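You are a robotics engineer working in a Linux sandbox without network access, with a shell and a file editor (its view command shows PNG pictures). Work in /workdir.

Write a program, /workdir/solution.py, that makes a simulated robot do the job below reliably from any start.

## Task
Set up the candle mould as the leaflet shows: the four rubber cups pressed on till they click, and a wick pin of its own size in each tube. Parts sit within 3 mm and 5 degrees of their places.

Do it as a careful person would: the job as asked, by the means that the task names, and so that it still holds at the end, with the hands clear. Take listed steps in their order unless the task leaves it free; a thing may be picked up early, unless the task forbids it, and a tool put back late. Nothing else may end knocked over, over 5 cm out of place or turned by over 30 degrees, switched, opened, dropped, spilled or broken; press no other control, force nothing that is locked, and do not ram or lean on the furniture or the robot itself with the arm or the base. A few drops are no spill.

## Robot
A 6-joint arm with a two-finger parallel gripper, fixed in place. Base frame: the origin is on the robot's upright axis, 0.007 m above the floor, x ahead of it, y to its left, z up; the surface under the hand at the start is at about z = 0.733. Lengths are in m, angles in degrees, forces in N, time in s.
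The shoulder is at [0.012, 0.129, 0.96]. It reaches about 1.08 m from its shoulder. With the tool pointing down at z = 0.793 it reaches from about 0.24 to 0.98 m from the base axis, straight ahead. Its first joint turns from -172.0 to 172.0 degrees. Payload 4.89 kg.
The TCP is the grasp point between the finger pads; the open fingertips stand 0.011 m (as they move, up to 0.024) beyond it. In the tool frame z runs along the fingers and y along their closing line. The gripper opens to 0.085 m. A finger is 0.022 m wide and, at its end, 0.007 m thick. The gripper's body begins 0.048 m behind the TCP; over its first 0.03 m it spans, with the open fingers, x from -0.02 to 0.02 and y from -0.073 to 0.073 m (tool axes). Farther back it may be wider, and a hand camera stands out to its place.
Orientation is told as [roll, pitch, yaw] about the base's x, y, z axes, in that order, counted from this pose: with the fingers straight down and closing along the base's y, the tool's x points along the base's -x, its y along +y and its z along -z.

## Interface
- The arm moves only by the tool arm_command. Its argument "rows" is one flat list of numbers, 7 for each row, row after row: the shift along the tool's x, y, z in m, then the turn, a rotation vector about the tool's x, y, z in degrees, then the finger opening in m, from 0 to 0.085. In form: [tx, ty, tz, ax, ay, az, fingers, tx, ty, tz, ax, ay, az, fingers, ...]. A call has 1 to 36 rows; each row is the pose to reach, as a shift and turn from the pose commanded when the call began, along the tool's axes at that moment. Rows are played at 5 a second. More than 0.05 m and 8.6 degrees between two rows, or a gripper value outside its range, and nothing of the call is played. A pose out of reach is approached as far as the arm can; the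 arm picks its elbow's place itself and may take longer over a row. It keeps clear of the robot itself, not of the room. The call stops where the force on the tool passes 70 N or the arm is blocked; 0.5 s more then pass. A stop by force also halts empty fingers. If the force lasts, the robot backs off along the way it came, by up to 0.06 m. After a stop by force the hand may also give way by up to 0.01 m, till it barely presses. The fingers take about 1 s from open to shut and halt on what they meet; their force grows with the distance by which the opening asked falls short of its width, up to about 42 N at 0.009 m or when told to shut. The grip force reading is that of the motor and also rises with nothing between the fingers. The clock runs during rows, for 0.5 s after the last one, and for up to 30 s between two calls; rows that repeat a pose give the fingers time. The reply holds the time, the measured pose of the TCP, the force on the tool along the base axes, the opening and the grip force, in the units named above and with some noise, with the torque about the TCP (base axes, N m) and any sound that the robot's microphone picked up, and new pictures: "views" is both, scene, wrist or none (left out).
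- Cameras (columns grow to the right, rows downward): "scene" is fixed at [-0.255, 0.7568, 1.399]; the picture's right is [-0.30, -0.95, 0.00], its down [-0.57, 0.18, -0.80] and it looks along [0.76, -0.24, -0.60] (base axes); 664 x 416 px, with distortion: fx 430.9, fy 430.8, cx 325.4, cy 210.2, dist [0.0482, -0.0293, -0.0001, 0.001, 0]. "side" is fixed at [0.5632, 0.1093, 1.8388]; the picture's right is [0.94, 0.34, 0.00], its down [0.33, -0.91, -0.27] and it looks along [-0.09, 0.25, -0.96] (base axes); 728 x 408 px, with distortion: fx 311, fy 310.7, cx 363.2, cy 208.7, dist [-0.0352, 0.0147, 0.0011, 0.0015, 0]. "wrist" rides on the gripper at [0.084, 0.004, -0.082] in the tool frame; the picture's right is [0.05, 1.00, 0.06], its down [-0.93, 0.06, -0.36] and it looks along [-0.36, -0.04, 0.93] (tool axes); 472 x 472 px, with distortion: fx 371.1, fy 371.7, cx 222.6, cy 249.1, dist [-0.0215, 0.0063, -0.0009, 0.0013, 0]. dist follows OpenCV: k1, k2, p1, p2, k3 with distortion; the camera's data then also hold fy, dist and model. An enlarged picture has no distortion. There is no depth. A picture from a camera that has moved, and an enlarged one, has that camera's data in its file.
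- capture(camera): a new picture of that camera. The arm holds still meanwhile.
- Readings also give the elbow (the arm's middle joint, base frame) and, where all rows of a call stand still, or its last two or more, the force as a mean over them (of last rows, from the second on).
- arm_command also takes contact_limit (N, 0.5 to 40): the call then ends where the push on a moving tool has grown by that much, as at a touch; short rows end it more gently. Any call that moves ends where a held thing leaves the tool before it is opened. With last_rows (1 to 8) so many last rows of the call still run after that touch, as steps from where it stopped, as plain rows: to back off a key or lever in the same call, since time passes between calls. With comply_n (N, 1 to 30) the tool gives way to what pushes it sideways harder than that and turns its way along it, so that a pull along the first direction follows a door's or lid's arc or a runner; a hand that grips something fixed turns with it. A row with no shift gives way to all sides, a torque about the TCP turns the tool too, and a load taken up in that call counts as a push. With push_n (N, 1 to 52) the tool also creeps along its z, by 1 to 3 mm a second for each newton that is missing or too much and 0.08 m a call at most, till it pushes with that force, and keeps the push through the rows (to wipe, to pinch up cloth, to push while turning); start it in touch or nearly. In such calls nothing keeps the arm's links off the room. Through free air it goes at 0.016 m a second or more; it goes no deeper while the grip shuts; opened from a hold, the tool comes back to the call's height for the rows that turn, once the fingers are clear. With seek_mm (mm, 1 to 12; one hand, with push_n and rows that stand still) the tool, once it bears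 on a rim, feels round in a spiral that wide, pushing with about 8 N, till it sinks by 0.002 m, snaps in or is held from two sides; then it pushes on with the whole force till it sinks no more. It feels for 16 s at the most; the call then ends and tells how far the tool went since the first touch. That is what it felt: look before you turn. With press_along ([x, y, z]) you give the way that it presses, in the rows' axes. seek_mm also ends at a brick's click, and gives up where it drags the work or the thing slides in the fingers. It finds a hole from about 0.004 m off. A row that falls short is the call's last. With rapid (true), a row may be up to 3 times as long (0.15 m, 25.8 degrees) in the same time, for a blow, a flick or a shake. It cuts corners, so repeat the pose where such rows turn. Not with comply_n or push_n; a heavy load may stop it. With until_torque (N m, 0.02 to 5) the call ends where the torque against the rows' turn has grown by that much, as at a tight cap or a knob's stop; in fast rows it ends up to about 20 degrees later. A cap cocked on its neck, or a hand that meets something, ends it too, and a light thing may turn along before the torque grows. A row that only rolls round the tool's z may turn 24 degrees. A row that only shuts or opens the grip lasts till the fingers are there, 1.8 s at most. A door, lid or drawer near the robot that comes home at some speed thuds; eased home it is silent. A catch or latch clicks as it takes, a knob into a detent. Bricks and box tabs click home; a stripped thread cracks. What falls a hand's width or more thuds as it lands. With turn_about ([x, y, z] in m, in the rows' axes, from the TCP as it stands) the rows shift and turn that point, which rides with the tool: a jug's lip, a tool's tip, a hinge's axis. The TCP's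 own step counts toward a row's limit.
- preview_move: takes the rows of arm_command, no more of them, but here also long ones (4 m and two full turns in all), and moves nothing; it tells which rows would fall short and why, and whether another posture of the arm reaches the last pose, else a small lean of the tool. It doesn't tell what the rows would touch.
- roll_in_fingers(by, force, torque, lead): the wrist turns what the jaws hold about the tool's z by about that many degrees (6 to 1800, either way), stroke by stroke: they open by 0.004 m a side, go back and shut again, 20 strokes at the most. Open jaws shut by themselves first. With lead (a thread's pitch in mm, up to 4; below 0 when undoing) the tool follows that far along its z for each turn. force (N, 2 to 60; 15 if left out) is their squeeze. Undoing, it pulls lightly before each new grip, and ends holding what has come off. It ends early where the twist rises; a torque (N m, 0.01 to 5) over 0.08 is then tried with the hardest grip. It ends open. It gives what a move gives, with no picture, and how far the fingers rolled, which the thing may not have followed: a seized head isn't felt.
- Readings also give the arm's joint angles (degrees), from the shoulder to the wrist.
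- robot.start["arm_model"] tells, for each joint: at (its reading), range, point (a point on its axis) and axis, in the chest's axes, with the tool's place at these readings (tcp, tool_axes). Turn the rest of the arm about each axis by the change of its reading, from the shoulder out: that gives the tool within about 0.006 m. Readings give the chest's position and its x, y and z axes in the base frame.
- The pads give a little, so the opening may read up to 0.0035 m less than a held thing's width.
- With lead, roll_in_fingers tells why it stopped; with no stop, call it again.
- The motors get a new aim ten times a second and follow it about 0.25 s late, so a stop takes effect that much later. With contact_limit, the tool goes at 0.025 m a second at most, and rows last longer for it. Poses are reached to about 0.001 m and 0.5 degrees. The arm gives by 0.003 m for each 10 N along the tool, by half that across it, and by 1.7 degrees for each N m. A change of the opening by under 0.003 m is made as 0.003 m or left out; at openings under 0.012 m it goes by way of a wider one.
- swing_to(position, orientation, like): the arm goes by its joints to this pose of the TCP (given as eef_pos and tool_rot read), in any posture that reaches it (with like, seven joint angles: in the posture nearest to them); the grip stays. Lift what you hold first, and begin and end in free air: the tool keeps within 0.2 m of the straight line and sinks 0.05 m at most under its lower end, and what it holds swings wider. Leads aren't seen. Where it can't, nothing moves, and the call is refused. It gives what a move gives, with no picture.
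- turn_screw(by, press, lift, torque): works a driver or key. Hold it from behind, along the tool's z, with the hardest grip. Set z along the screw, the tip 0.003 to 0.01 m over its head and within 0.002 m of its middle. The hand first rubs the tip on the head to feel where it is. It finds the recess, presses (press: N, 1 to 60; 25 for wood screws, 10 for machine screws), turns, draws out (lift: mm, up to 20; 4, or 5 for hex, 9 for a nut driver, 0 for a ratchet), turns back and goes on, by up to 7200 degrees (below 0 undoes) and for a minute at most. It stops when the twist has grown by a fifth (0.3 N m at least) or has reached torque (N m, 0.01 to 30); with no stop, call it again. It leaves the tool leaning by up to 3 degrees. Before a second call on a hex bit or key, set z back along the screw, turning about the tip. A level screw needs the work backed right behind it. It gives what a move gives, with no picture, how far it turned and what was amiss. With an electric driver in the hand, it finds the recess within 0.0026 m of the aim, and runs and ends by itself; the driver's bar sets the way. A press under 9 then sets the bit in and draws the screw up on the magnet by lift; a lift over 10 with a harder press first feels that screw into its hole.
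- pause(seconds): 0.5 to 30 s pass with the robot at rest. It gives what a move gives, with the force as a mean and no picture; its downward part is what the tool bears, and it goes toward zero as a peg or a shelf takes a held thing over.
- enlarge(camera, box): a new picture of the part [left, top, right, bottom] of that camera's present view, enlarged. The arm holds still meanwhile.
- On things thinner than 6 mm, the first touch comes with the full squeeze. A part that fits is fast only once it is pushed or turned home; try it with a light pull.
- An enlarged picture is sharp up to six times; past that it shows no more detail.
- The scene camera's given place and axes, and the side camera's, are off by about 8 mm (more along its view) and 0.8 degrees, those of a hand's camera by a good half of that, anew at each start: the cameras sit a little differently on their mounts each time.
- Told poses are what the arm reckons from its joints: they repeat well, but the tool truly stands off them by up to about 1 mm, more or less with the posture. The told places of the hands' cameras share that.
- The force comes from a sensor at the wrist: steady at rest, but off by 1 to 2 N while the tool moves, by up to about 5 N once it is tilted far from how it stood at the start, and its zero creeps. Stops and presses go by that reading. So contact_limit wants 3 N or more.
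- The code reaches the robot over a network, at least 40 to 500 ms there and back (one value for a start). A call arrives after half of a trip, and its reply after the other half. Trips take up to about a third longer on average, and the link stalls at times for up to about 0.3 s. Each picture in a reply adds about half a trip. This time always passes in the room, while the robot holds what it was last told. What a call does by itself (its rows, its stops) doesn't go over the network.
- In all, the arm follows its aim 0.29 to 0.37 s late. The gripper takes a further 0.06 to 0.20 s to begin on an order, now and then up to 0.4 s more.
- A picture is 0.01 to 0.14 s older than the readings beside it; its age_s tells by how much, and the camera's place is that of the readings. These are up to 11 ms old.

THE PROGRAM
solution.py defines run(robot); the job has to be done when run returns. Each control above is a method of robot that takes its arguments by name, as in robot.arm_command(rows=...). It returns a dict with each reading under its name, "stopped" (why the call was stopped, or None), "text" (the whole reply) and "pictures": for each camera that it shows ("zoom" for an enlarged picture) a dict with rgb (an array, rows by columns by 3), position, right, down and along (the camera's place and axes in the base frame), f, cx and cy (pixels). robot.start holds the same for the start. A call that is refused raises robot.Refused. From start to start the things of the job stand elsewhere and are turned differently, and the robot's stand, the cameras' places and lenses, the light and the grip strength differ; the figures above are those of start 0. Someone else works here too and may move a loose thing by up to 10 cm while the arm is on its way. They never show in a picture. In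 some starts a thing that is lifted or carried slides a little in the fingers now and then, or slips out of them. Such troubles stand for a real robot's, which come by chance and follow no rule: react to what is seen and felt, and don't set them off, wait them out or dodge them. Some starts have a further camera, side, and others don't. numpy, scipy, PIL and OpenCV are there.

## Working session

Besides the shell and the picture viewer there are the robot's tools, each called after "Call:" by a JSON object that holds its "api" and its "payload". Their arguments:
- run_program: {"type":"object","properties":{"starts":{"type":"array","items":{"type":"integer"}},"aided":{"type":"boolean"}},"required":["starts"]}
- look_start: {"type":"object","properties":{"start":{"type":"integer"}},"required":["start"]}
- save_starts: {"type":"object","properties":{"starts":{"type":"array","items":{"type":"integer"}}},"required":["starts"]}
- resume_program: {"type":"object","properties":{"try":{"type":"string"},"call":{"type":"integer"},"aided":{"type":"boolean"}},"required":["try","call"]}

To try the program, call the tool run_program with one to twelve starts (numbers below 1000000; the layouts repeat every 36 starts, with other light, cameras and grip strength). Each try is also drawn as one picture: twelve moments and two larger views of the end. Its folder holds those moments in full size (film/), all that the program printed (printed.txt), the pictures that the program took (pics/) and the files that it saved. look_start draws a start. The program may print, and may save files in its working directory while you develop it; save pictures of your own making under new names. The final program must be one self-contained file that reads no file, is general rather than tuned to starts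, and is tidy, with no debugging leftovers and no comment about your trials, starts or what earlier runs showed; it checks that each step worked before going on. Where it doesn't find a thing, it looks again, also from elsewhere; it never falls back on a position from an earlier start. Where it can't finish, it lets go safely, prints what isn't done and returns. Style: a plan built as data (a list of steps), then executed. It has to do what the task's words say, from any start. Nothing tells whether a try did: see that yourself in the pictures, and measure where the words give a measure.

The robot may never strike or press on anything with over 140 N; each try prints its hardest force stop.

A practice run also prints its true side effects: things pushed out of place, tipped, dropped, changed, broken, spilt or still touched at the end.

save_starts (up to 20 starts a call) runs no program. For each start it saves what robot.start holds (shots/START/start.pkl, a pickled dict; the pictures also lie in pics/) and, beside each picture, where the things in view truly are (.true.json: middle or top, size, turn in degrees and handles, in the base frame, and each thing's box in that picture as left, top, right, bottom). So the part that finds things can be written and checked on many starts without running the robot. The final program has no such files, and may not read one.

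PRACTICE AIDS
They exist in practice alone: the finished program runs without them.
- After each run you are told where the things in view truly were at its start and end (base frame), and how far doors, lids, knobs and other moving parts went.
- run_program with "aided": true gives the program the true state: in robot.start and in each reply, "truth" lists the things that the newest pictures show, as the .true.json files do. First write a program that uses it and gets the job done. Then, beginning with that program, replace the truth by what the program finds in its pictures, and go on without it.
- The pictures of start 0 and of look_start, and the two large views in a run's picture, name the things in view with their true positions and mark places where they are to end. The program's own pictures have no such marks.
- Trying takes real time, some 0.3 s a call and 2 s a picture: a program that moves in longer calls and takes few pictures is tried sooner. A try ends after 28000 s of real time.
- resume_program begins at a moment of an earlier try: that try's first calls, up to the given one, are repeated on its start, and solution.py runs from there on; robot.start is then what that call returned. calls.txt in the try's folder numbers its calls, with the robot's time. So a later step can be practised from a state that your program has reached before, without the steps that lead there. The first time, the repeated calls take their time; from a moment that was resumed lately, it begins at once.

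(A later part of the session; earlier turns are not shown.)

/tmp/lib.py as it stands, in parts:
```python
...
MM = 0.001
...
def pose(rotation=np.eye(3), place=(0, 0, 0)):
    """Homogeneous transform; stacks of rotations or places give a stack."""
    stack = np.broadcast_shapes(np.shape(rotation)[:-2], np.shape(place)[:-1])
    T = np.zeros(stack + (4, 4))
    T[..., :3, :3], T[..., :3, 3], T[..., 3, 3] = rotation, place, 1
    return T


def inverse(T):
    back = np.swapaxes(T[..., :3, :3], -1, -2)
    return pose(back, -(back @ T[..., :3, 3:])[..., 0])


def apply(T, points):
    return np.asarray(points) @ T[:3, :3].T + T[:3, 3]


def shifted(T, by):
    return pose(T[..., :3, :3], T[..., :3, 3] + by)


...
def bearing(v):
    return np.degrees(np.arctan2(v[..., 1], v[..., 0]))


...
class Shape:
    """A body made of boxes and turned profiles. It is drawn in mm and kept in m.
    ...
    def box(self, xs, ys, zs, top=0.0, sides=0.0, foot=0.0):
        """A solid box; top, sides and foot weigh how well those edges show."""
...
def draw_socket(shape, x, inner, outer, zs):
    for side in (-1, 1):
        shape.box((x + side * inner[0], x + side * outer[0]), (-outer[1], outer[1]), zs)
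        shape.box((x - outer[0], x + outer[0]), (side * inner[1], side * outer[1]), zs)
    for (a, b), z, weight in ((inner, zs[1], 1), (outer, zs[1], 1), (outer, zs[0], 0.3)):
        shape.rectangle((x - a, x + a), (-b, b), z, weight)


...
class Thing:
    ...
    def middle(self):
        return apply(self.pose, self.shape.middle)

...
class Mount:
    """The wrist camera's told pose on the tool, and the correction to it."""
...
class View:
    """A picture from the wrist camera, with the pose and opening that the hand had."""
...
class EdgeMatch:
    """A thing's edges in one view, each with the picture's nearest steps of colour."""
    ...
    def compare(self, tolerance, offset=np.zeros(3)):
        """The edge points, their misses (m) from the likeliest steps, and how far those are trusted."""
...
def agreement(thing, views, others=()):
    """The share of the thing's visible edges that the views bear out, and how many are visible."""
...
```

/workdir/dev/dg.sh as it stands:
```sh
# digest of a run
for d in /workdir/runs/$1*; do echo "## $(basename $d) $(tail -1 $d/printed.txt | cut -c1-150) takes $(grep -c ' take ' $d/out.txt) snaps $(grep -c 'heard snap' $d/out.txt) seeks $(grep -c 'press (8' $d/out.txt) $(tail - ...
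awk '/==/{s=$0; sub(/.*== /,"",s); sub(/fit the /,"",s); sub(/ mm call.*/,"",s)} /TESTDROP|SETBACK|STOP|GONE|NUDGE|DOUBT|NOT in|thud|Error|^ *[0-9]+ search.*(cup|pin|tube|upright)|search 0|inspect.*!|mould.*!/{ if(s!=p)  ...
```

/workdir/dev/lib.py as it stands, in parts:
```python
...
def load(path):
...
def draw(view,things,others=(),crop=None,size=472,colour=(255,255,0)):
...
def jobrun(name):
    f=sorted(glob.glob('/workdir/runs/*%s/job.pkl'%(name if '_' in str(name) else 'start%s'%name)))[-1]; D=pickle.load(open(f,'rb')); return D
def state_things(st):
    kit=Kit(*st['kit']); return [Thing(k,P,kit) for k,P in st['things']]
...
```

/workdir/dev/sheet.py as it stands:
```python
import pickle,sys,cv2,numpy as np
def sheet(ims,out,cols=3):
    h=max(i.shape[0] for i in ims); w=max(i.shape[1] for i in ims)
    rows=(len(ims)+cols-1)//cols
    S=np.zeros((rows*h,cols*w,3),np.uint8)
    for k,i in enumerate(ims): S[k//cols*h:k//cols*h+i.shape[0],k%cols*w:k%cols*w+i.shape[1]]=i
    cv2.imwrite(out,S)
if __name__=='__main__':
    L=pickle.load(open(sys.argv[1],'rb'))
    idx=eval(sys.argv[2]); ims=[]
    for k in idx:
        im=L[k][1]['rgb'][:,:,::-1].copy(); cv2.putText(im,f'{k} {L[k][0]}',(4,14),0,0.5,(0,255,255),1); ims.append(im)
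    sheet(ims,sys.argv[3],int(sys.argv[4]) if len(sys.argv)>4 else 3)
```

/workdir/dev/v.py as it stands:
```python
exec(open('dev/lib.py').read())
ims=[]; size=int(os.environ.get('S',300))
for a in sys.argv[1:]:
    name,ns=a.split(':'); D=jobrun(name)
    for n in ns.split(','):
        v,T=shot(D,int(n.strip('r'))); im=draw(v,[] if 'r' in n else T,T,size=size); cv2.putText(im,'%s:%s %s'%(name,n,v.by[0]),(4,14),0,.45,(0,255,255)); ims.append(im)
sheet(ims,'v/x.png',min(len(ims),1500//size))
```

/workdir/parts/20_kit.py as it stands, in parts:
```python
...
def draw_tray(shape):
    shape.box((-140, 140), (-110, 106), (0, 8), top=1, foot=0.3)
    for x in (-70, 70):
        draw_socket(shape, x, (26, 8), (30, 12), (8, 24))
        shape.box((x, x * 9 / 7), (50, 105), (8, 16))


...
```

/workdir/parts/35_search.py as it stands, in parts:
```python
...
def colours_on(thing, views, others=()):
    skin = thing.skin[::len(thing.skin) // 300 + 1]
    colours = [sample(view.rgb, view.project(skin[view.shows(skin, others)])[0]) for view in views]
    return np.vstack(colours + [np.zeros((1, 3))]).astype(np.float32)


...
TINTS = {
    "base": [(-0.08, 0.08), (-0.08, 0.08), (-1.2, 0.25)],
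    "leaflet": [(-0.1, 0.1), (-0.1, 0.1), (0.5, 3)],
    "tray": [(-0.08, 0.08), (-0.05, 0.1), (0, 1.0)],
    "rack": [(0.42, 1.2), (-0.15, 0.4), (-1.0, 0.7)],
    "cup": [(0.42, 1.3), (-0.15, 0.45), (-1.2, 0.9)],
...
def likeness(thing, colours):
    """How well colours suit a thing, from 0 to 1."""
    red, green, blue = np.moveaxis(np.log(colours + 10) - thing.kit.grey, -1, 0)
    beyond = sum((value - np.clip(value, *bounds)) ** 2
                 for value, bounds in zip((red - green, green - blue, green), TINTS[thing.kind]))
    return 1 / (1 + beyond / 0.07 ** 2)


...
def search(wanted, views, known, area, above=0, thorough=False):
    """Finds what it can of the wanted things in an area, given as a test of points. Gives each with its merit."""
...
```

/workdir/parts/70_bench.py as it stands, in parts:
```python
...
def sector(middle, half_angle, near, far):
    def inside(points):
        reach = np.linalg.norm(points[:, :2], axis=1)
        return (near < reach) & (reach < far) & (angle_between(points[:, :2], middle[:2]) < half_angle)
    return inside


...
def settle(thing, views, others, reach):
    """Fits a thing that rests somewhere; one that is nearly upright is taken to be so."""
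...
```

Call:
{"api": "run_program", "payload": {"starts": [66,67,68,69]}}

```text
start 66: the program ran to its end; ended at 1099 s after 558 calls; force stops 0; side effects: none; picture: runs/023_start66/film.png
truly, at the start (base frame, m): candle mould base middle [0.664, 0.54, 0.756], turned -153.0 degrees; oak upright middle [0.264, 0.784, 0.8], turned 132.0 degrees; oak upright middle [0.354, 0.685, 0.8], turned 132.0 degrees; holed rail middle [0.364, 0.785, 0.761], turned -48.0 degrees; slim pewter tube middle [0.625, 0.208, 0.752], turned 44.0 degrees; slim wick pin middle [0.545, 0.276, 0.755], turned 60.0 degrees; stout pewter tube middle [0.937, 0.208, 0.794], turned 175.0 degrees; stout wick pin middle [0.769, 0.209, 0.763], turned 98.0 degrees; stout pewter tube middle [0.731, 0.057, 0.794], turned -173.0 degrees; stout wick pin middle [0.681, 0.089, 0.752], turned 5.0 degrees; slim pewter tube middle [0.651, 0.372, 0.758], turned -150.0 degrees; slim wick pin middle [0.598, 0.32, 0.764], turned -11.0 degrees; rubber cup middle [0.184, 0.673, 0.748], turned -131.0 degrees; rubber cup middle [0.284, 0.636, 0.756], turned 109.0 degrees; rubber cup middle [0.409, 0.621, 0.748], turned 17.0 degrees; rubber cup middle [0.352, 0.572, 0.748], turned 88.0 degrees
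truly, at the end (base frame, m): candle mould base middle [0.664, 0.54, 0.756], turned -153.0 degrees; oak upright middle [0.767, 0.593, 0.804], turned -63.0 degrees; oak upright middle [0.561, 0.488, 0.804], turned 117.0 degrees; holed rail middle [0.664, 0.541, 0.843], turned -153.0 degrees; slim pewter tube middle [0.595, 0.505, 0.815], turned 92.0 degrees; slim wick pin middle [0.596, 0.506, 0.859], turned -97.0 degrees; stout pewter tube middle [0.689, 0.553, 0.815], turned 160.0 degrees; stout wick pin middle [0.689, 0.554, 0.859], turned 179.0 degrees; stout pewter tube middle [0.64, 0.528, 0.815], turned 136.0 degrees; stout wick pin middle [0.64, 0.528, 0.859], turned -65.0 degrees; slim pewter tube middle [0.733, 0.575, 0.815], turned 111.0 degrees; slim wick pin middle [0.733, 0.576, 0.859], turned -162.0 degrees; rubber cup middle [0.64, 0.528, 0.76], turned 77.0 degrees; rubber cup middle [0.595, 0.505, 0.76], turned -24.0 degrees; rubber cup middle [0.733, 0.575, 0.76], turned -119.0 degrees; rubber cup middle [0.689, 0.553, 0.76], turned 165.0 degrees
The candle mould is set up.

start 67: the program ran to its end; ended at 1228 s after 669 calls; force stops 0; side effects: none; picture: runs/023_start67/film.png
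truly, at the start (base frame, m): candle mould base middle [0.562, 0.492, 0.762], turned -158.0 degrees; oak upright middle [0.275, 0.826, 0.807], turned 132.0 degrees; oak upright middle [0.365, 0.726, 0.807], turned 132.0 degrees; holed rail middle [0.376, 0.826, 0.768], turned -48.0 degrees; slim pewter tube middle [0.696, 0.357, 0.766], turned -150.0 degrees; slim wick pin middle [0.735, 0.335, 0.769], turned -168.0 degrees; stout pewter tube middle [0.894, 0.14, 0.8], turned -40.0 degrees; stout wick pin middle [0.916, 0.321, 0.758], turned -142.0 degrees; stout pewter tube middle [0.742, 0.147, 0.8], turned 94.0 degrees; stout wick pin middle [0.785, 0.263, 0.769], turned 136.0 degrees; slim pewter tube middle [0.659, 0.204, 0.758], turned 53.0 degrees; slim wick pin middle [0.566, 0.33, 0.761], turned 37.0 degrees; rubber cup middle [0.252, 0.869, 0.762], turned 87.0 degrees; rubber cup middle [0.357, 0.638, 0.762], turned -39.0 degrees; rubber cup middle [0.324, 0.623, 0.762], turned -108.0 degrees; rubber cup middle [0.407, 0.687, 0.762], turned 42.0 degrees
truly, at the end (base frame, m): candle mould base middle [0.562, 0.492, 0.762], turned -158.0 degrees; oak upright middle [0.454, 0.448, 0.811], turned 112.0 degrees; oak upright middle [0.67, 0.537, 0.811], turned -68.0 degrees; holed rail middle [0.562, 0.492, 0.85], turned -157.0 degrees; slim pewter tube middle [0.491, 0.462, 0.821], turned -44.0 degrees; slim wick pin middle [0.491, 0.462, 0.866], turned 137.0 degrees; stout pewter tube middle [0.587, 0.503, 0.821], turned 102.0 degrees; stout wick pin middle [0.587, 0.503, 0.866], turned -56.0 degrees; stout pewter tube middle [0.536, 0.481, 0.821], turned 127.0 degrees; stout wick pin middle [0.535, 0.481, 0.866], turned -42.0 degrees; slim pewter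 tube middle [0.635, 0.522, 0.821], turned 114.0 degrees; slim wick pin middle [0.634, 0.522, 0.866], turned 146.0 degrees; rubber cup middle [0.49, 0.463, 0.766], turned 149.0 degrees; rubber cup middle [0.587, 0.503, 0.766], turned -38.0 degrees; rubber cup middle [0.634, 0.522, 0.766], turned -142.0 degrees; rubber cup middle [0.536, 0.482, 0.766], turned -49.0 degrees
The candle mould is set up.

start 68: the program ran to its end; ended at 1253 s after 582 calls; force stops 0; side effects: none; picture: runs/023_start68/film.png
truly, at the start (base frame, m): candle mould base middle [0.484, 0.525, 0.756], turned -128.0 degrees; oak upright middle [0.136, 0.78, 0.799], turned 140.0 degrees; oak upright middle [0.236, 0.697, 0.799], turned 140.0 degrees; holed rail middle [0.232, 0.794, 0.761], turned -40.0 degrees; slim pewter tube middle [0.495, 0.391, 0.752], turned 4.0 degrees; slim wick pin middle [0.536, 0.295, 0.755], turned -76.0 degrees; stout pewter tube middle [0.727, 0.343, 0.8], turned 126.0 degrees; stout wick pin middle [0.832, 0.327, 0.752], turned -84.0 degrees; stout pewter tube middle [0.639, 0.203, 0.793], turned -29.0 degrees; stout wick pin middle [0.719, 0.164, 0.752], turned 88.0 degrees; slim pewter tube middle [0.559, 0.252, 0.752], turned -46.0 degrees; slim wick pin middle [0.601, 0.385, 0.762], turned -119.0 degrees; rubber cup middle [0.09, 0.816, 0.756], turned -144.0 degrees; rubber cup middle [0.15, 0.679, 0.756], turned 135.0 degrees; rubber cup middle [0.254, 0.564, 0.748], turned 23.0 degrees; rubber cup middle [0.288, 0.616, 0.748], turned -73.0 degrees
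truly, at the end (base frame, m): candle mould base middle [0.484, 0.525, 0.756], turned -128.0 degrees; oak upright middle [0.553, 0.615, 0.803], turned 143.0 degrees; oak upright middle [0.415, 0.435, 0.803], turned 142.0 degrees; holed rail middle [0.484, 0.525, 0.841], turned -127.0 degrees; slim pewter tube middle [0.439, 0.466, 0.813], turned 26.0 degrees; slim wick pin middle [0.531, 0.584, 0.856], turned -129.0 degrees; stout pewter tube middle [0.468, 0.504, 0.813], turned 17.0 degrees; stout wick pin middle [0.467, 0.504, 0.856], turned 101.0 degrees; stout pewter tube middle [0.501, 0.546, 0.813], turned 164.0 degrees; stout wick pin middle [0.501, 0.547, 0.856], turned -154.0 degrees; slim pewter tube middle [0.531, 0.584, 0.813], turned 52.0 degrees; slim wick pin middle [0.439, 0.466, 0.856], turned -108.0 degrees; rubber cup middle [0.438, 0.465, 0.759], turned -48.0 degrees; rubber cup middle [0.468, 0.503, 0.759], turned 87.0 degrees; rubber cup middle [0.53, 0.584, 0.759], turned 156.0 degrees; rubber cup middle [0.501, 0.546, 0.759], turned 148.0 degrees
The candle mould is set up.

start 69: the program ran to its end; ended at 1089 s after 577 calls; force stops 0; side effects: none; picture: runs/023_start69/film.png
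truly, at the start (base frame, m): candle mould base middle [0.666, 0.53, 0.754], turned -125.0 degrees; oak upright middle [0.304, 0.753, 0.8], turned 139.0 degrees; oak upright middle [0.409, 0.662, 0.8], turned 139.0 degrees; holed rail middle [0.407, 0.765, 0.76], turned -41.0 degrees; slim pewter tube middle [0.824, 0.315, 0.758], turned 31.0 degrees; slim wick pin middle [0.712, 0.214, 0.753], turned 165.0 degrees; stout pewter tube middle [0.987, 0.292, 0.793], turned 174.0 degrees; stout wick pin middle [0.906, 0.166, 0.778], turned 10.0 degrees; stout pewter tube middle [0.999, 0.15, 0.793], turned 68.0 degrees; stout wick pin middle [0.775, 0.156, 0.75], turned -72.0 degrees; slim pewter tube middle [0.776, 0.353, 0.758], turned 30.0 degrees; slim wick pin middle [0.688, 0.26, 0.747], turned 137.0 degrees; rubber cup middle [0.238, 0.742, 0.754], turned -41.0 degrees; rubber cup middle [0.341, 0.585, 0.754], turned 5.0 degrees; rubber cup middle [0.383, 0.543, 0.754], turned 103.0 degrees; rubber cup middle [0.348, 0.73, 0.754], turned -71.0 degrees
truly, at the end (base frame, m): candle mould base middle [0.666, 0.53, 0.754], turned -125.0 degrees; oak upright middle [0.597, 0.431, 0.804], turned -35.0 degrees; oak upright middle [0.735, 0.629, 0.804], turned -35.0 degrees; holed rail middle [0.666, 0.531, 0.845], turned 55.0 degrees; slim pewter tube middle [0.621, 0.465, 0.815], turned 93.0 degrees; slim wick pin middle [0.621, 0.465, 0.861], turned 70.0 degrees; stout pewter tube middle [0.651, 0.507, 0.815], turned 172.0 degrees; stout wick pin middle [0.683, 0.555, 0.861], turned 44.0 degrees; stout pewter tube middle [0.683, 0.554, 0.815], turned 84.0 degrees; stout wick pin middle [0.651, 0.506, 0.861], turned 61.0 degrees; slim pewter tube middle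 [0.712, 0.597, 0.815], turned -159.0 degrees; slim wick pin middle [0.712, 0.598, 0.861], turned 73.0 degrees; rubber cup middle [0.65, 0.507, 0.758], turned 112.0 degrees; rubber cup middle [0.683, 0.554, 0.758], turned 130.0 degrees; rubber cup middle [0.712, 0.596, 0.758], turned 70.0 degrees; rubber cup middle [0.62, 0.464, 0.758], turned 152.0 degrees
The candle mould is set up.
```

```bash
cd /workdir; bash dev/dg.sh 023 20; rm -rf runs/*/pics/*
```

```text
## 023_start66 The candle mould is set up. takes 19 snaps 4 seeks 0 1098 END cpu 91 mem 640
## 023_start67 The candle mould is set up. takes 20 snaps 4 seeks 0 1227 END cpu 142 mem 758
  -- find the base and the parts call 0
 152 search 1/1 33s v14-28 slim tube[0.695 0.356 0.764]/84:0.48
  -- slim tube at +81
 751 NUDGE slim tube[0.696 0.356 0.766]/86 call 437
 771 inspect slim tube[0.702 0.353 0.766]/87 [6.7 -3.4 0.6] v109:0.23/172! 
 787 search 1/1 7s v111-113 slim tube[0.712 0.335 0.765]/86:0.50
  -- slim pin at +81
1122   DOUBT slim pin[0.736 0.335 0.771]/110 v159:0.40/47
1122 SETBACK the slim pin is no longer where it was  call 614
  -- check the finished mould call 654
1219   NOT in place upright 122 [-1.4 1.1 2.2][0 0 -0.2]  
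## 023_start68 The candle mould is set up. takes 19 snaps 4 seeks 1 1250 END cpu 95 mem 606
  -- slim pin at +81
1133 inspect slim pin[0.394 0.635 0.747]/78 [-0.8 -0.3 -1.3] v135:0.60/155 v136:0.31/153! 
1155 search 1/1 3s v137-139 slim pin[0.394 0.635 0.754]/110:1.13
## 023_start69 The candle mould is set up. takes 18 snaps 4 seeks 2 1088 END cpu 92 mem 565
  -- find the base and the parts call 0
  65 search 14/14 20s v0-13 slim tube[0.826 0.315 0.758]/87:0.36
  -- slim tube at +81
 736 inspect slim tube[0.824 0.314 0.757]/87 [-0.2 -0.8 -0.8] v99:0.31/171! 
 753 search 1/1 7s v101-103 slim tube[0.823 0.314 0.759]/87:0.39
```

Call:
{"api": "run_program", "payload": {"starts": [70,71,72,73]}}

```text
start 70: the program ran to its end; ended at 1013 s after 581 calls; force stops 0; side effects: none; picture: runs/024_start70/film.png
truly, at the start (base frame, m): candle mould base middle [0.7, 0.381, 0.754], turned 36.0 degrees; oak upright middle [0.406, 0.662, 0.798], turned 130.0 degrees; oak upright middle [0.49, 0.561, 0.798], turned 130.0 degrees; holed rail middle [0.505, 0.659, 0.759], turned -50.0 degrees; slim pewter tube middle [0.847, 0.151, 0.758], turned 37.0 degrees; slim wick pin middle [0.837, 0.281, 0.761], turned -42.0 degrees; stout pewter tube middle [0.856, 0.016, 0.799], turned 131.0 degrees; stout wick pin middle [0.869, -0.061, 0.75], turned 42.0 degrees; stout pewter tube middle [0.989, -0.011, 0.791], turned 116.0 degrees; stout wick pin middle [1.043, 0.047, 0.75], turned -66.0 degrees; slim pewter tube middle [0.718, 0.125, 0.75], turned -144.0 degrees; slim wick pin middle [0.741, 0.061, 0.753], turned -41.0 degrees; rubber cup middle [0.334, 0.787, 0.746], turned -9.0 degrees; rubber cup middle [0.446, 0.598, 0.754], turned -102.0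 degrees; rubber cup middle [0.426, 0.491, 0.754], turned 104.0 degrees; rubber cup middle [0.436, 0.542, 0.754], turned 37.0 degrees
truly, at the end (base frame, m): candle mould base middle [0.7, 0.381, 0.754], turned 36.0 degrees; oak upright middle [0.793, 0.449, 0.802], turned 126.0 degrees; oak upright middle [0.608, 0.313, 0.802], turned 126.0 degrees; holed rail middle [0.701, 0.381, 0.84], turned -143.0 degrees; slim pewter tube middle [0.763, 0.426, 0.812], turned 102.0 degrees; slim wick pin middle [0.763, 0.426, 0.856], turned 15.0 degrees; stout pewter tube middle [0.68, 0.365, 0.812], turned 121.0 degrees; stout wick pin middle [0.724, 0.397, 0.856], turned 158.0 degrees; stout pewter tube middle [0.723, 0.397, 0.812], turned 51.0 degrees; stout wick pin middle [0.68, 0.365, 0.856], turned -59.0 degrees; slim pewter tube middle [0.64, 0.336, 0.812], turned 76.0 degrees; slim wick pin middle [0.641, 0.336, 0.856], turned 0.0 degrees; rubber cup middle [0.762, 0.426, 0.757], turned -51.0 degrees; rubber cup middle [0.722, 0.397, 0.757], turned 170.0 degrees; rubber cup middle [0.678, 0.365, 0.757], turned 121.0 degrees; rubber cup middle [0.639, 0.336, 0.757], turned 31.0 degrees
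The candle mould is set up.

start 71: the program ran to its end; ended at 1127 s after 593 calls; force stops 0; side effects: none; picture: runs/024_start71/film.png
truly, at the start (base frame, m): candle mould base middle [0.757, 0.09, 0.75], turned 16.0 degrees; oak upright middle [0.665, 0.504, 0.797], turned 94.0 degrees; oak upright middle [0.675, 0.366, 0.797], turned -84.0 degrees; holed rail middle [0.747, 0.441, 0.756], turned -86.0 degrees; slim pewter tube middle [0.583, -0.058, 0.747], turned 157.0 degrees; slim wick pin middle [0.603, -0.091, 0.749], turned -36.0 degrees; stout pewter tube middle [0.782, -0.382, 0.79], turned -165.0 degrees; stout wick pin middle [0.702, -0.394, 0.746], turned 79.0 degrees; stout pewter tube middle [0.713, -0.223, 0.798], turned 164.0 degrees; stout wick pin middle [0.712, -0.296, 0.754], turned 176.0 degrees; slim pewter tube middle [0.609, -0.236, 0.747], turned -2.0 degrees; slim wick pin middle [0.786, 0.045, 0.749], turned -15.0 degrees; rubber cup middle [0.537, 0.571, 0.742], turned 37.0 degrees; rubber cup middle [0.627, 0.452, 0.75], turned 91.0 degrees; rubber cup middle [0.605, 0.355, 0.75], turned -120.0 degrees; rubber cup middle [0.576, 0.276, 0.742], turned 45.0 degrees
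truly, at the end (base frame, m): candle mould base middle [0.757, 0.09, 0.75], turned 16.0 degrees; oak upright middle [0.641, 0.057, 0.801], turned -74.0 degrees; oak upright middle [0.873, 0.122, 0.801], turned -74.0 degrees; holed rail middle [0.758, 0.089, 0.841], turned -164.0 degrees; slim pewter tube middle [0.835, 0.112, 0.811], turned 121.0 degrees; slim wick pin middle [0.835, 0.112, 0.857], turned -92.0 degrees; stout pewter tube middle [0.785, 0.097, 0.811], turned -149.0 degrees; stout wick pin middle [0.73, 0.081, 0.857], turned -15.0 degrees; stout pewter tube middle [0.73, 0.081, 0.811], turned -60.0 degrees; stout wick pin middle [0.785, 0.097, 0.857], turned -52.0 degrees; slim pewter tube middle [0.681, 0.067, 0.811], turned 71.0 degrees; slim wick pin middle [0.68, 0.067, 0.857], turned -20.0 degrees; rubber cup middle [0.729, 0.082, 0.754], turned -116.0 degrees; rubber cup middle [0.834, 0.111, 0.754], turned 111.0 degrees; rubber cup middle [0.785, 0.097, 0.754], turned 159.0 degrees; rubber cup middle [0.68, 0.068, 0.754], turned 171.0 degrees
The candle mould is set up.

start 72: the program ran to its end; ended at 1090 s after 553 calls; force stops 0; side effects: none; picture: runs/024_start72/film.png
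truly, at the start (base frame, m): candle mould base middle [0.558, 0.446, 0.748], turned -139.0 degrees; oak upright middle [0.261, 0.775, 0.793], turned 132.0 degrees; oak upright middle [0.346, 0.65, 0.793], turned 139.0 degrees; holed rail middle [0.362, 0.775, 0.754], turned -48.0 degrees; slim pewter tube middle [0.596, 0.213, 0.745], turned 55.0 degrees; slim wick pin middle [0.516, 0.324, 0.748], turned -100.0 degrees; stout pewter tube middle [0.896, 0.112, 0.786], turned 151.0 degrees; stout wick pin middle [0.687, 0.087, 0.744], turned 6.0 degrees; stout pewter tube middle [0.902, 0.247, 0.786], turned 150.0 degrees; stout wick pin middle [0.707, 0.127, 0.747], turned 172.0 degrees; slim pewter tube middle [0.71, 0.277, 0.753], turned 20.0 degrees; slim wick pin middle [0.633, 0.163, 0.748], turned -116.0 degrees; rubber cup middle [0.168, 0.673, 0.74], turned -38.0 degrees; rubber cup middle [0.286, 0.707, 0.748], turned -5.0 degrees; rubber cup middle [0.313, 0.637, 0.748], turned 64.0 degrees; rubber cup middle [0.31, 0.59, 0.748], turned 156.0 degrees
truly, at the end (base frame, m): candle mould base middle [0.558, 0.446, 0.748], turned -139.0 degrees; oak upright middle [0.646, 0.523, 0.797], turned 131.0 degrees; oak upright middle [0.47, 0.369, 0.797], turned -49.0 degrees; holed rail middle [0.558, 0.446, 0.836], turned 41.0 degrees; slim pewter tube middle [0.616, 0.496, 0.808], turned 155.0 degrees; slim wick pin middle [0.617, 0.495, 0.852], turned -24.0 degrees; stout pewter tube middle [0.579, 0.464, 0.808], turned -8.0 degrees; stout wick pin middle [0.579, 0.464, 0.852], turned -117.0 degrees; stout pewter tube middle [0.537, 0.427, 0.808], turned -148.0 degrees; stout wick pin middle [0.537, 0.427, 0.852], turned -27.0 degrees; slim pewter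 tube middle [0.499, 0.394, 0.808], turned -178.0 degrees; slim wick pin middle [0.499, 0.394, 0.852], turned 128.0 degrees; rubber cup middle [0.537, 0.428, 0.752], turned -122.0 degrees; rubber cup middle [0.616, 0.497, 0.752], turned 73.0 degrees; rubber cup middle [0.499, 0.395, 0.752], turned 63.0 degrees; rubber cup middle [0.579, 0.464, 0.752], turned -79.0 degrees
The candle mould is set up.

start 73: the program ran to its end; ended at 1212 s after 582 calls; force stops 0; side effects: none; picture: runs/024_start73/film.png
truly, at the start (base frame, m): candle mould base middle [0.514, 0.515, 0.754], turned -44.0 degrees; oak upright middle [0.238, 0.816, 0.801], turned 133.0 degrees; oak upright middle [0.355, 0.72, 0.801], turned 133.0 degrees; holed rail middle [0.364, 0.824, 0.76], turned -47.0 degrees; slim pewter tube middle [0.535, 0.319, 0.751], turned -80.0 degrees; slim wick pin middle [0.659, 0.234, 0.747], turned -108.0 degrees; stout pewter tube middle [0.932, 0.316, 0.794], turned 10.0 degrees; stout wick pin middle [0.841, 0.142, 0.759], turned -105.0 degrees; stout pewter tube middle [0.696, 0.223, 0.794], turned 145.0 degrees; stout wick pin middle [0.931, 0.27, 0.75], turned -125.0 degrees; slim pewter tube middle [0.69, 0.353, 0.759], turned -126.0 degrees; slim wick pin middle [0.609, 0.223, 0.754], turned -62.0 degrees; rubber cup middle [0.163, 0.792, 0.754], turned -118.0 degrees; rubber cup middle [0.312, 0.67, 0.754], turned 56.0 degrees; rubber cup middle [0.299, 0.806, 0.754], turned 120.0 degrees; rubber cup middle [0.384, 0.626, 0.746], turned 33.0 degrees
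truly, at the end (base frame, m): candle mould base middle [0.514, 0.515, 0.754], turned -44.0 degrees; oak upright middle [0.427, 0.6, 0.805], turned -134.0 degrees; oak upright middle [0.602, 0.431, 0.805], turned -134.0 degrees; holed rail middle [0.514, 0.516, 0.846], turned 136.0 degrees; slim pewter tube middle [0.457, 0.572, 0.816], turned 38.0 degrees; slim wick pin middle [0.573, 0.459, 0.863], turned -142.0 degrees; stout pewter tube middle [0.494, 0.536, 0.816], turned -58.0 degrees; stout wick pin middle [0.494, 0.537, 0.863], turned 130.0 degrees; stout pewter tube middle [0.535, 0.496, 0.816], turned 162.0 degrees; stout wick pin middle [0.535, 0.496, 0.863], turned -96.0 degrees; slim pewter tube middle [0.572, 0.459, 0.816], turned -27.0 degrees; slim wick pin middle [0.457, 0.572, 0.863], turned -64.0 degrees; rubber cup middle [0.572, 0.459, 0.758], turned -148.0 degrees; rubber cup middle [0.493, 0.535, 0.758], turned -33.0 degrees; rubber cup middle [0.456, 0.572, 0.758], turned -132.0 degrees; rubber cup middle [0.535, 0.495, 0.758], turned -178.0 degrees
The candle mould is set up.
```

```bash
cd /workdir; bash dev/dg.sh 024 20; rm -rf runs/*/pics/*; for s in 67 69; do grep -E "search|inspect slim tube" runs/023_start$s/out.txt | cut -c1-140; done; S=370 python dev/v.py "023_start69:99,100,104,105" "023_start67:107,108,159,157"
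```

```text
## 024_start70 The candle mould is set up. takes 18 snaps 4 seeks 2 1013 END cpu 119 mem 621
  -- cup at +29
 252   STOP row 5: the held thing left the tool
  -- slim tube at +81
 612 inspect slim tube[0.849 0.151 0.756]/85 [0.2 -0.1 -0.1] v92:0.53/165 v93:0.37/159! 
 625 search 1/1 8s v94-96 slim tube[0.848 0.153 0.758]/87:0.41
 690 inspect slim tube[0.574 0.44 0.745]/82 [-0.9 0 -4.9] v104:0.28/200! 
 704 search 1/1 9s v106-108 slim tube[0.576 0.448 0.751]/86:1.16
## 024_start71 The candle mould is set up. takes 20 snaps 4 seeks 3 1126 END cpu 106 mem 605
  -- find the base and the parts call 0
  63 search 14/14 23s v0-13 stout pin[0.712 -0.295 0.756]/65:0.22
  -- cup at -81
 151   DOUBT cup[0.606 0.354 0.75]/0 v23:0.01/110
 151 SETBACK the cup is no longer where it was  call 97
 157 inspect cup[0.609 0.356 0.752]/0 [3.1 1.2 2.6] v24:0.00/83! 
 173 search 1/1 2s v26-28 cup[0.625 0.406 0.751]/1:1.54
## 024_start72 The candle mould is set up. takes 18 snaps 4 seeks 3 1088 END cpu 96 mem 626
  -- find the base and the parts call 0
  67 search 14/14 22s v0-13 slim tube[0.709 0.277 0.752]/86:0.45
  -- cup at +81
 404   STOP row 5: the held thing left the tool
## 024_start73 The candle mould is set up. takes 19 snaps 4 seeks 0 1210 END cpu 113 mem 631
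  -- cup at -81
 198 inspect cup[0.568 0.459 0.757]/8 [-4.1 0 -1.2] v24:0.27/95! 
 216   GONE slim tube[0.665 0.59 0.751]/87 0.17/556
 216 search 2/2 9s v26-28 cup[0.564 0.46 0.761]/25:1.30 slim tube[0.658 0.585 0.751]/86:0.99
 238   NOT in place cup -81 [5.7 5.6 4.4][-18.2 18.3 0.2]  
 290   STOP row 5: the held thing left the tool
  25 search 1/1 1s v0-6 leaflet[0.654 0.962 0.878]/60:1.40
  42 search 1/1 2s v0-9 rail[0.375 0.825 0.765]/1:2.29
  42 search 1/1 2s v0-9 rack[0.75 0.305 0.768]/1:1.99
  42 search 1/1 2s v0-9 tray[0.319 0.773 0.756]/0:0.68
  70 search 13/14 24s v0-13
 152 search 1/1 33s v14-28 slim tube[0.695 0.356 0.764]/84:0.48
 701 inspect slim tube[0.658 0.203 0.757]/86 [0.3 -1.4 -1.7] v100:0.75/172 v101:0.77/197 
 743 inspect slim tube[0.635 0.522 0.821]/0 [-0.3 0.1 1.7] v105:0.84/142 v106:0.86/154 
 751 inspect slim tube[0.696 0.356 0.766]/86 [0.3 0.1 2.1] v107:0.73/168 v108:0.82/172 
 771 inspect slim tube[0.702 0.353 0.766]/87 [6.7 -3.4 0.6] v109:0.23/172! 
 787 search 1/1 7s v111-113 slim tube[0.712 0.335 0.765]/86:0.50
 802 inspect slim tube[0.711 0.336 0.766]/86 [-0.7 1.5 0.3] v114:0.78/155 v115:0.84/184 
 846 inspect slim tube[0.5 0.62 0.758]/87 [-0.4 0.2 0.6] v119:0.86/194 v120:0.75/174 
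 890 inspect slim tube[0.49 0.462 0.821]/0 [-0.8 -0.3 1.5] v124:0.71/153 v125:0.85/152 
  22 search 1/1 1s v0-6 leaflet[0.691 0.895 0.865]/60:1.52
  41 search 1/1 2s v0-9 rail[0.407 0.766 0.759]/1:1.82
  41 search 1/1 2s v0-9 rack[0.843 0.287 0.762]/1:1.87
  41 search 1/1 2s v0-9 tray[0.352 0.703 0.75]/1:0.28
  65 search 14/14 20s v0-13 slim tube[0.826 0.315 0.758]/87:0.36
  94 inspect slim tube[0.825 0.315 0.757]/86 [-0.8 -0.8 -0.7] v14:0.60/173 v15:0.70/159 
 641 inspect slim tube[0.777 0.353 0.758]/86 [0 0.1 0.1] v87:0.77/170 v88:0.83/166 
 686 inspect slim tube[0.518 0.545 0.751]/86 [3.2 0.2 0.4] v92:0.52/172 v93:0.64/189 
 729 inspect slim tube[0.712 0.597 0.815]/0 [0 -0.2 0.1] v97:0.79/126 v98:0.84/132 
 736 inspect slim tube[0.824 0.314 0.757]/87 [-0.2 -0.8 -0.8] v99:0.31/171! 
 753 search 1/1 7s v101-103 slim tube[0.823 0.314 0.759]/87:0.39
 768 inspect slim tube[0.823 0.314 0.759]/86 [-0.2 -0.2 0] v104:0.71/172 v105:0.76/195 
 775 inspect slim tube[0.823 0.314 0.759]/87 [-0.1 0.1 0.2] v106:0.70/172 v107:0.77/163 
 819 inspect slim tube[0.516 0.545 0.751]/86 [0.9 -0.1 0.3] v111:0.57/171 v112:0.71/190 
 860 inspect slim tube[0.621 0.465 0.815]/0 [0.2 -0.3 0.1] v116:0.83/152 v117:0.87/151 
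```

View /workdir/v/x.png

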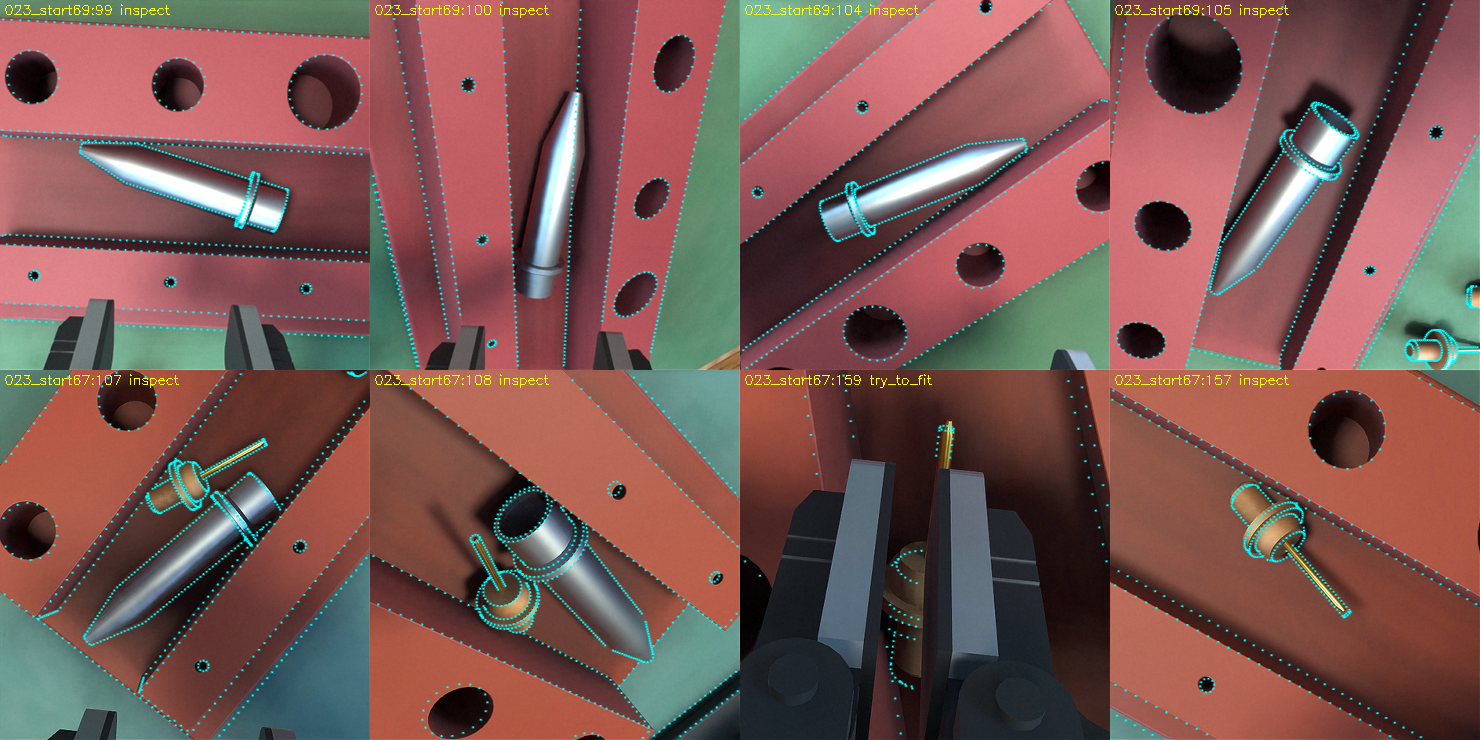

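```bash
cd /workdir && awk '$1>=125 && $1<=300' runs/024_start73/out.txt | cut -c1-150; grep -h "search.*tray" runs/0*/out.txt | sed 's/.*://' | tr '\n' ' '; cat > /tmp/a.py <<'EOF'
exec(open('dev/lib.py').read())
import collections
R=collections.defaultdict(list)
for f in sorted(glob.glob('runs/01[79]*/job.pkl')+glob.glob('runs/02[0134]*/job.pkl')):
    D=pickle.load(open(f,'rb'))
    if len(D['states'])<3: continue
    st=D['states'][1][1]; T=state_things(st); V=[]
    for d in D['shots'][:14]:
        v=View.__new__(View); v.__dict__.update(d,rgb=cv2.imdecode(d['jpg'],1),mount=Mount(st['told'],st['fix']),_tones={}); V.append(v)
    for t in T:
        c=colours_on(t,V[:10] if t.large else V,[o for o in T if o is not t and (o.kind in('base','leaflet','rail') or not t.large)]); r,g,b=(np.log(c+10)-t.kit.grey).T
        R[t.kind].append((np.median(r-g),np.median(g-b),np.median(g),likeness(t,c).mean()))
for k,v in R.items(): v=np.array(v); print('%-10s'%k,len(v),*['%s..%s..%s'%tuple(np.percentile(v[:,i],[0,50,100]).round(2)) for i in range(4)],TINTS[k])
EOF
python /tmp/a.py
```

```text
 129   held [0.2 -0.1] 0.0 w-0.4/20N v17:0.80/163 
 135   held [0.1 0] -0.0 w-0.4/21N v18:0.67/164 
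 140   lower short 1.4 
 143 == fit the cup at -81 mm call 85
 152 inspect cup[0.163 0.792 0.754]/0 [-0.5 -0.1 -0.3] v19:0.86/109 v20:0.86/110 
 152 take cost 0.1 hold 0 tilt 0>0 open +22 call 89
 161   lower short 0.2 
 166   held [0.1 0] -0.1 w-5.1/13N v22:0.81/78 
 180   held [0.1 0.1] 0.0 w-5.1/12N v23:0.76/76 
 180   mould [-0.2 0.2 0] v23:0.74/152 
 184   lower short 7.5 touch
 198   mould [-0.1 0.1 -0.1] v25:0.78/229 
 198 inspect cup[0.568 0.459 0.757]/8 [-4.1 0 -1.2] v24:0.27/95! 
 216   GONE slim tube[0.665 0.59 0.751]/87 0.17/556
 216 search 2/2 9s v26-28 cup[0.564 0.46 0.761]/25:1.30 slim tube[0.658 0.585 0.751]/86:0.99
 238   mould [-0.1 -0.4 0.1] v30:0.74/215 
 238 inspect cup[0.565 0.46 0.762]/26 [0.4 -0.5 1.3] v29:0.88/109 v30:0.89/110 
 238   NOT in place cup -81 [5.7 5.6 4.4][-18.2 18.3 0.2]  
 238 take cost 0.4 hold 0 tilt 16>10 open +22 call 130
 246   lower short 0.3 
 252   held [-0.1 -0.1] -0.0 w-5.1/12N v32:0.76/72 
 261   held [0.3 0.2] 0.1 w-5.1/12N v33:0.72/72 
 261   mould [0.4 0.7 0] v33:0.77/135 
 265   lower short 6.7 touch
 278   mould [-0.3 -0.3 -0.2] v35:0.78/227 
 278 inspect cup[0.572 0.459 0.76]/0 [0.3 -0.2 1.7] v34:0.91/81 v35:0.89/107 
 285   lower short 2.8 touch
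 288   press (14,) [0.8 0.3 -0.7] [-1.7, 0.0, 13.1] None
 288   heard snap
 290   press (26,) [-0.2 -0.2 -1.3] [-5.5, -5.0, 26.4] None
 290   STOP row 5: the held thing left the tool
0.65 0.89 0.90 0.95 0.81 0.82 0.70 0.67 0.78 0.81 0.81 0.68 0.91 0.75 0.55 0.80 0.70 0.74 0.80 0.68 0.67 0.28 0.87 0.76 0.94 0.64 base       23 -0.01..0.0..0.02 -0.05..-0.01..0.0 -0.03..0.0..0.06 0.77..0.82..0.87 [(-0.08, 0.08), (-0.08, 0.08), (-1.2, 0.25)]
leaflet    23 -0.04..0.0..0.03 -0.03..0.01..0.08 0.66..0.86..1.08 0.54..0.64..0.71 [(-0.1, 0.1), (-0.1, 0.1), (0.5, 3)]
rail       23 0.24..0.33..0.42 0.25..0.34..0.48 0.16..0.31..0.51 0.8..0.86..0.93 [(0.15, 0.45), (0.18, 0.55), (-0.5, 1.0)]
rack       23 0.53..0.72..0.86 -0.2..0.03..0.22 -0.25..-0.03..0.36 0.59..0.91..0.96 [(0.42, 1.2), (-0.15, 0.4), (-1.0, 0.7)]
tray       23 -0.06..-0.01..0.02 -0.01..0.01..0.05 0.36..0.48..0.74 0.64..0.7..0.79 [(-0.08, 0.08), (-0.05, 0.1), (0, 1.0)]
cup        92 0.45..0.67..0.91 -0.12..0.08..0.38 -0.44..0.01..0.34 0.64..0.81..0.92 [(0.42, 1.3), (-0.15, 0.45), (-1.2, 0.9)]
stout pin  46 0.14..0.25..0.48 0.1..0.18..0.36 -0.57..-0.06..0.13 0.39..0.71..0.9 [(0.08, 0.48), (0.08, 0.33), (-1.0, 0.5)]
stout tube 46 -0.31..-0.14..0.13 -0.06..0.03..0.12 -0.17..0.19..0.45 0.53..0.88..0.97 [(-0.3, 0.15), (-0.12, 0.12), (-3, 3)]
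slim pin   45 0.02..0.23..0.41 0.22..0.32..0.52 -0.05..0.51..0.72 0.55..0.81..0.95 [(0.08, 0.42), (0.2, 0.55), (-0.3, 1.2)]
upright    46 0.19..0.27..0.32 0.15..0.31..0.46 0.05..0.25..0.58 0.73..0.93..0.97 [(0.15, 0.45), (0.18, 0.55), (-0.5, 1.0)]
slim tube  46 -0.16..-0.04..0.2 -0.09..-0.01..0.08 -0.16..0.29..0.73 0.48..0.93..1.0 [(-0.3, 0.15), (-0.12, 0.12), (-3, 3)]
```

```bash
cd /workdir && cat > /tmp/a.py <<'EOF'
exec(open('dev/lib.py').read())
D=jobrun('023_start69'); st=D['states'][1][1]; T=state_things(st); V=[]
for d in D['shots'][:14]:
    v=View.__new__(View); v.__dict__.update(d,rgb=cv2.imdecode(d['jpg'],1),mount=Mount(st['told'],st['fix']),_tones={}); V.append(v)
tray=T[4]; print(tray.kind,tray.middle,bearing(tray.pose[:3,0]),agreement(tray,V[:10],T[:4]),agreement(tray,V[12:],T[:4]))
_g=guesses
def guesses(*a):
    for g,s,p in _g(*a): print(g.middle.round(3),round(bearing(g.pose[:3,0])),'prior %.2f'%p,'%.2f/%.0f'%agreement(g,s,T[:4])); yield g,s,p
r=search([tray],V[:10],T[:4],sector(T[0].middle,45,.55,1.08)); print(r.values())
sheet([draw(V[12],list(r),T,size=450),draw(V[12],[tray],T,size=450),draw(V[13],[tray],T,size=450)],'v/x.png',3)
EOF
python /tmp/a.py
```

```text
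tray [0.35256246 0.70386275 0.74944099] -41.08213872180863 (0.366843370163333, 999.8202997056022) (0.29902304631836063, 685.969841593953)
[0.352 0.703 0.75 ] -41 prior 0.37 0.39/994
[0.289 0.631 0.749] -41 prior 0.18 0.25/1091
[0.255 0.793 0.749] -41 prior 0.08 0.30/733
[0.256 0.656 0.749] -41 prior 0.12 0.16/1016
dict_values([0.2827014120047585])
```

View /workdir/v/x.png

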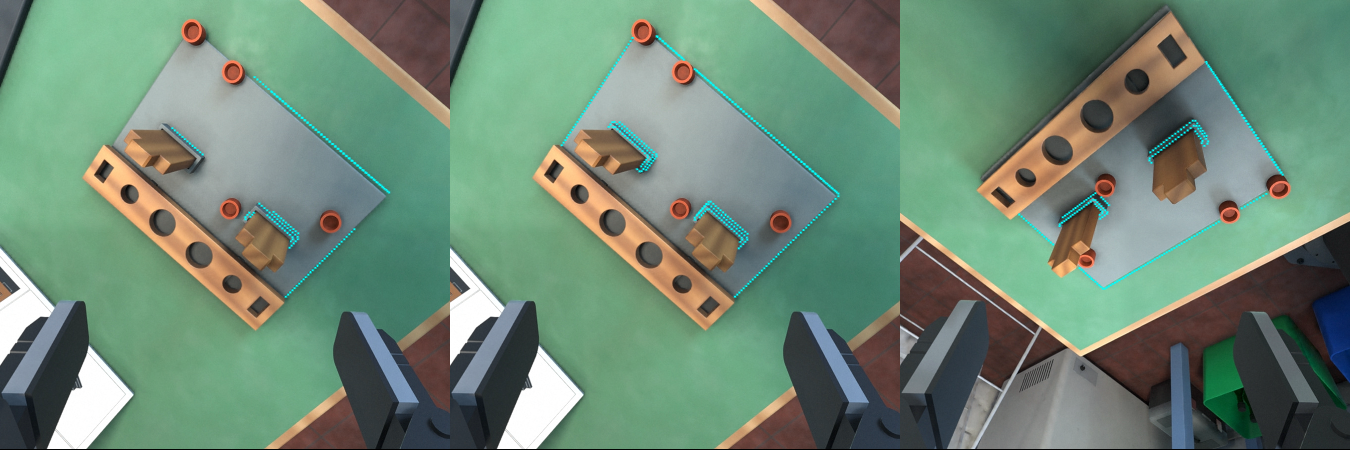

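```bash
cd /workdir && cat > /tmp/a.py <<'EOF'
exec(open('dev/lib.py').read())
class TT(Thing):
    @property
    def shape(self): return self._s
def mk(t,f):
    u=TT(t.kind,t.pose.copy(),t.kit); s=Shape(t.kit.scale,2); f(s); u._s=s; return u
for f in sorted(glob.glob('runs/02[134]*/job.pkl')):
    D=pickle.load(open(f,'rb')); st=D['states'][1][1]; T=state_things(st); V=[]
    for d in D['shots'][:14]:
        v=View.__new__(View); v.__dict__.update(d,rgb=cv2.imdecode(d['jpg'],1),mount=Mount(st['told'],st['fix']),_tones={}); V.append(v)
    tray=T[4]; O=[t for t in T if t is not tray]; W=V[12:]; out=[]
    def scan(draw,axis):
        best=[]
        for d in np.arange(-8,8.1,.5):
            u=mk(tray,draw); u.pose=shifted(u.pose,u.pose[:3,axis]*d*u.shape.mm); best.append((sum(m.compare(.7*MM)[2]@m.weight for m in [EdgeMatch(v,u,O,1.5*MM) for v in W]),d))
        return '%+.1f'%max(best)[1]
    def line(a,b):
        def f(s): s.box((-1,1),(-1,1),(0,1)); s.line(a,b)
        return f
    print(f[5:16],'%.3f'%tray.kit.scale,'near',scan(line((-130,-110,8),(130,-110,8)),1),'far',scan(line((-130,106,8),(130,106,8)),1),'sides',*[scan(line((x,-100,8),(x,100,8)),0) for x in(-140,140)],
      'sock',*[scan(lambda s:draw_socket(s,x,(26,8),(30,12),(8,24)),a) for x in (-70,70) for a in (0,1)],'%.2f'%agreement(tray,W,O)[0])
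EOF
python /tmp/a.py
```

```text
021_start62 0.952 near +0.0 far +0.5 sides +1.0 -1.0 sock +0.0 +0.0 +0.0 -0.5 0.59
021_start63 0.951 near +0.0 far +0.0 sides +1.0 -1.0 sock +0.5 -0.5 +0.0 -0.5 0.61
021_start64 0.924 near +0.0 far +4.0 sides +1.5 -1.0 sock +0.0 +0.0 +0.0 +0.5 0.65
021_start65 0.985 near +0.0 far +7.0 sides +2.0 +0.5 sock +1.0 -0.5 +0.0 +0.0 0.64
023_start66 0.951 near +0.0 far +1.0 sides +0.0 -2.5 sock -0.5 +0.0 +0.0 +0.0 0.62
023_start67 0.959 near +0.0 far -1.5 sides +2.0 +0.0 sock +0.5 -0.5 +0.0 +0.0 0.61
023_start68 0.928 near +0.0 far +4.0 sides +1.5 -0.5 sock +0.0 -0.5 +0.5 +0.0 0.63
023_start69 0.991 near +3.5 far +7.0 sides +1.5 -0.5 sock +0.5 +3.0 +0.0 +3.0 0.40
024_start70 0.942 near +0.0 far +3.5 sides +1.5 -0.5 sock +0.5 -0.5 +0.0 -0.5 0.72
024_start71 0.992 near +0.0 far -1.5 sides +1.5 -0.5 sock +0.5 -0.5 +0.0 -0.5 0.53
024_start72 0.957 near +0.0 far +7.5 sides +0.0 -0.5 sock +0.0 +0.0 +0.5 +0.0 0.65
024_start73 0.997 near +0.5 far +4.0 sides +1.5 +0.0 sock -0.5 +0.0 +0.0 +0.0 0.69
```

```bash
cd /workdir && sed -i 's/shape.box((-140, 140), (-110, 106), (0, 8), top=1, foot=0.3)/shape.box((-139, 139), (-110, 110), (0, 8), top=1, foot=0.3)/' parts/20_kit.py && cat > /tmp/a.py <<'EOF'
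exec(open('dev/lib.py').read())
for f in sorted(glob.glob('runs/02[134]*/job.pkl')):
    D=pickle.load(open(f,'rb')); st=D['states'][1][1]; T=state_things(st); V=[]
    for d in D['shots'][:14]:
        v=View.__new__(View); v.__dict__.update(d,rgb=cv2.imdecode(d['jpg'],1),mount=Mount(st['told'],st['fix']),_tones={}); V.append(v)
    tray=T[4]; r=search([tray],V[:10],T[:4],sector(T[0].middle,45,.55,1.08)); (g,m),=r.items(); O=T[:4]+T[5:]
    settle(g,V[12:],T[:4],5); print(f[5:16],'%.2f'%m,((g.pose-tray.pose)[:3,3]@g.pose[:3,:3]/MM).round(1),'%.2f'%agreement(g,V[12:],O)[0],'rail',(apply(inverse(g.pose),T[2].pose[:3,3])/g.shape.mm).round(1))
EOF
python /tmp/a.py
```

```text
021_start62 0.50 [ 0.1 -0.2 -0.3] 0.65 rail [ 0.3 78.5 16.7]
021_start63 0.93 [ 0.2 -0.2  0.1] 0.68 rail [ 1.  78.  17.1]
021_start64 0.79 [-0.  -0.1  0.1] 0.64 rail [-0.1 78.3 16.2]
021_start65 0.81 [0.8 0.  0.4] 0.70 rail [-0.3 77.6 16. ]
023_start66 0.87 [-0.6 -0.   0.3] 0.71 rail [-0.  77.7 16.1]
023_start67 0.70 [ 0.8 -0.2  0. ] 0.68 rail [-1.  77.  15.7]
023_start68 0.79 [ 0.3 -0.1 -0. ] 0.71 rail [ 0.3 77.4 16.5]
023_start69 0.44 [ 0.4  2.8 -0.3] 0.69 rail [-0.  78.2 16.3]
024_start70 0.88 [ 0.6 -0.2  0. ] 0.69 rail [-0.5 77.4 16.5]
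024_start71 0.90 [ 0.5 -0.1  0.1] 0.64 rail [-0.5 76.9 16.2]
024_start72 0.41 [ 0.1 -2.6 -0.1] 0.55 rail [-1.3 79.7 16.1]
024_start73 0.64 [0.8 0.1 0.2] 0.64 rail [-0.1 77.6 16.6]
```

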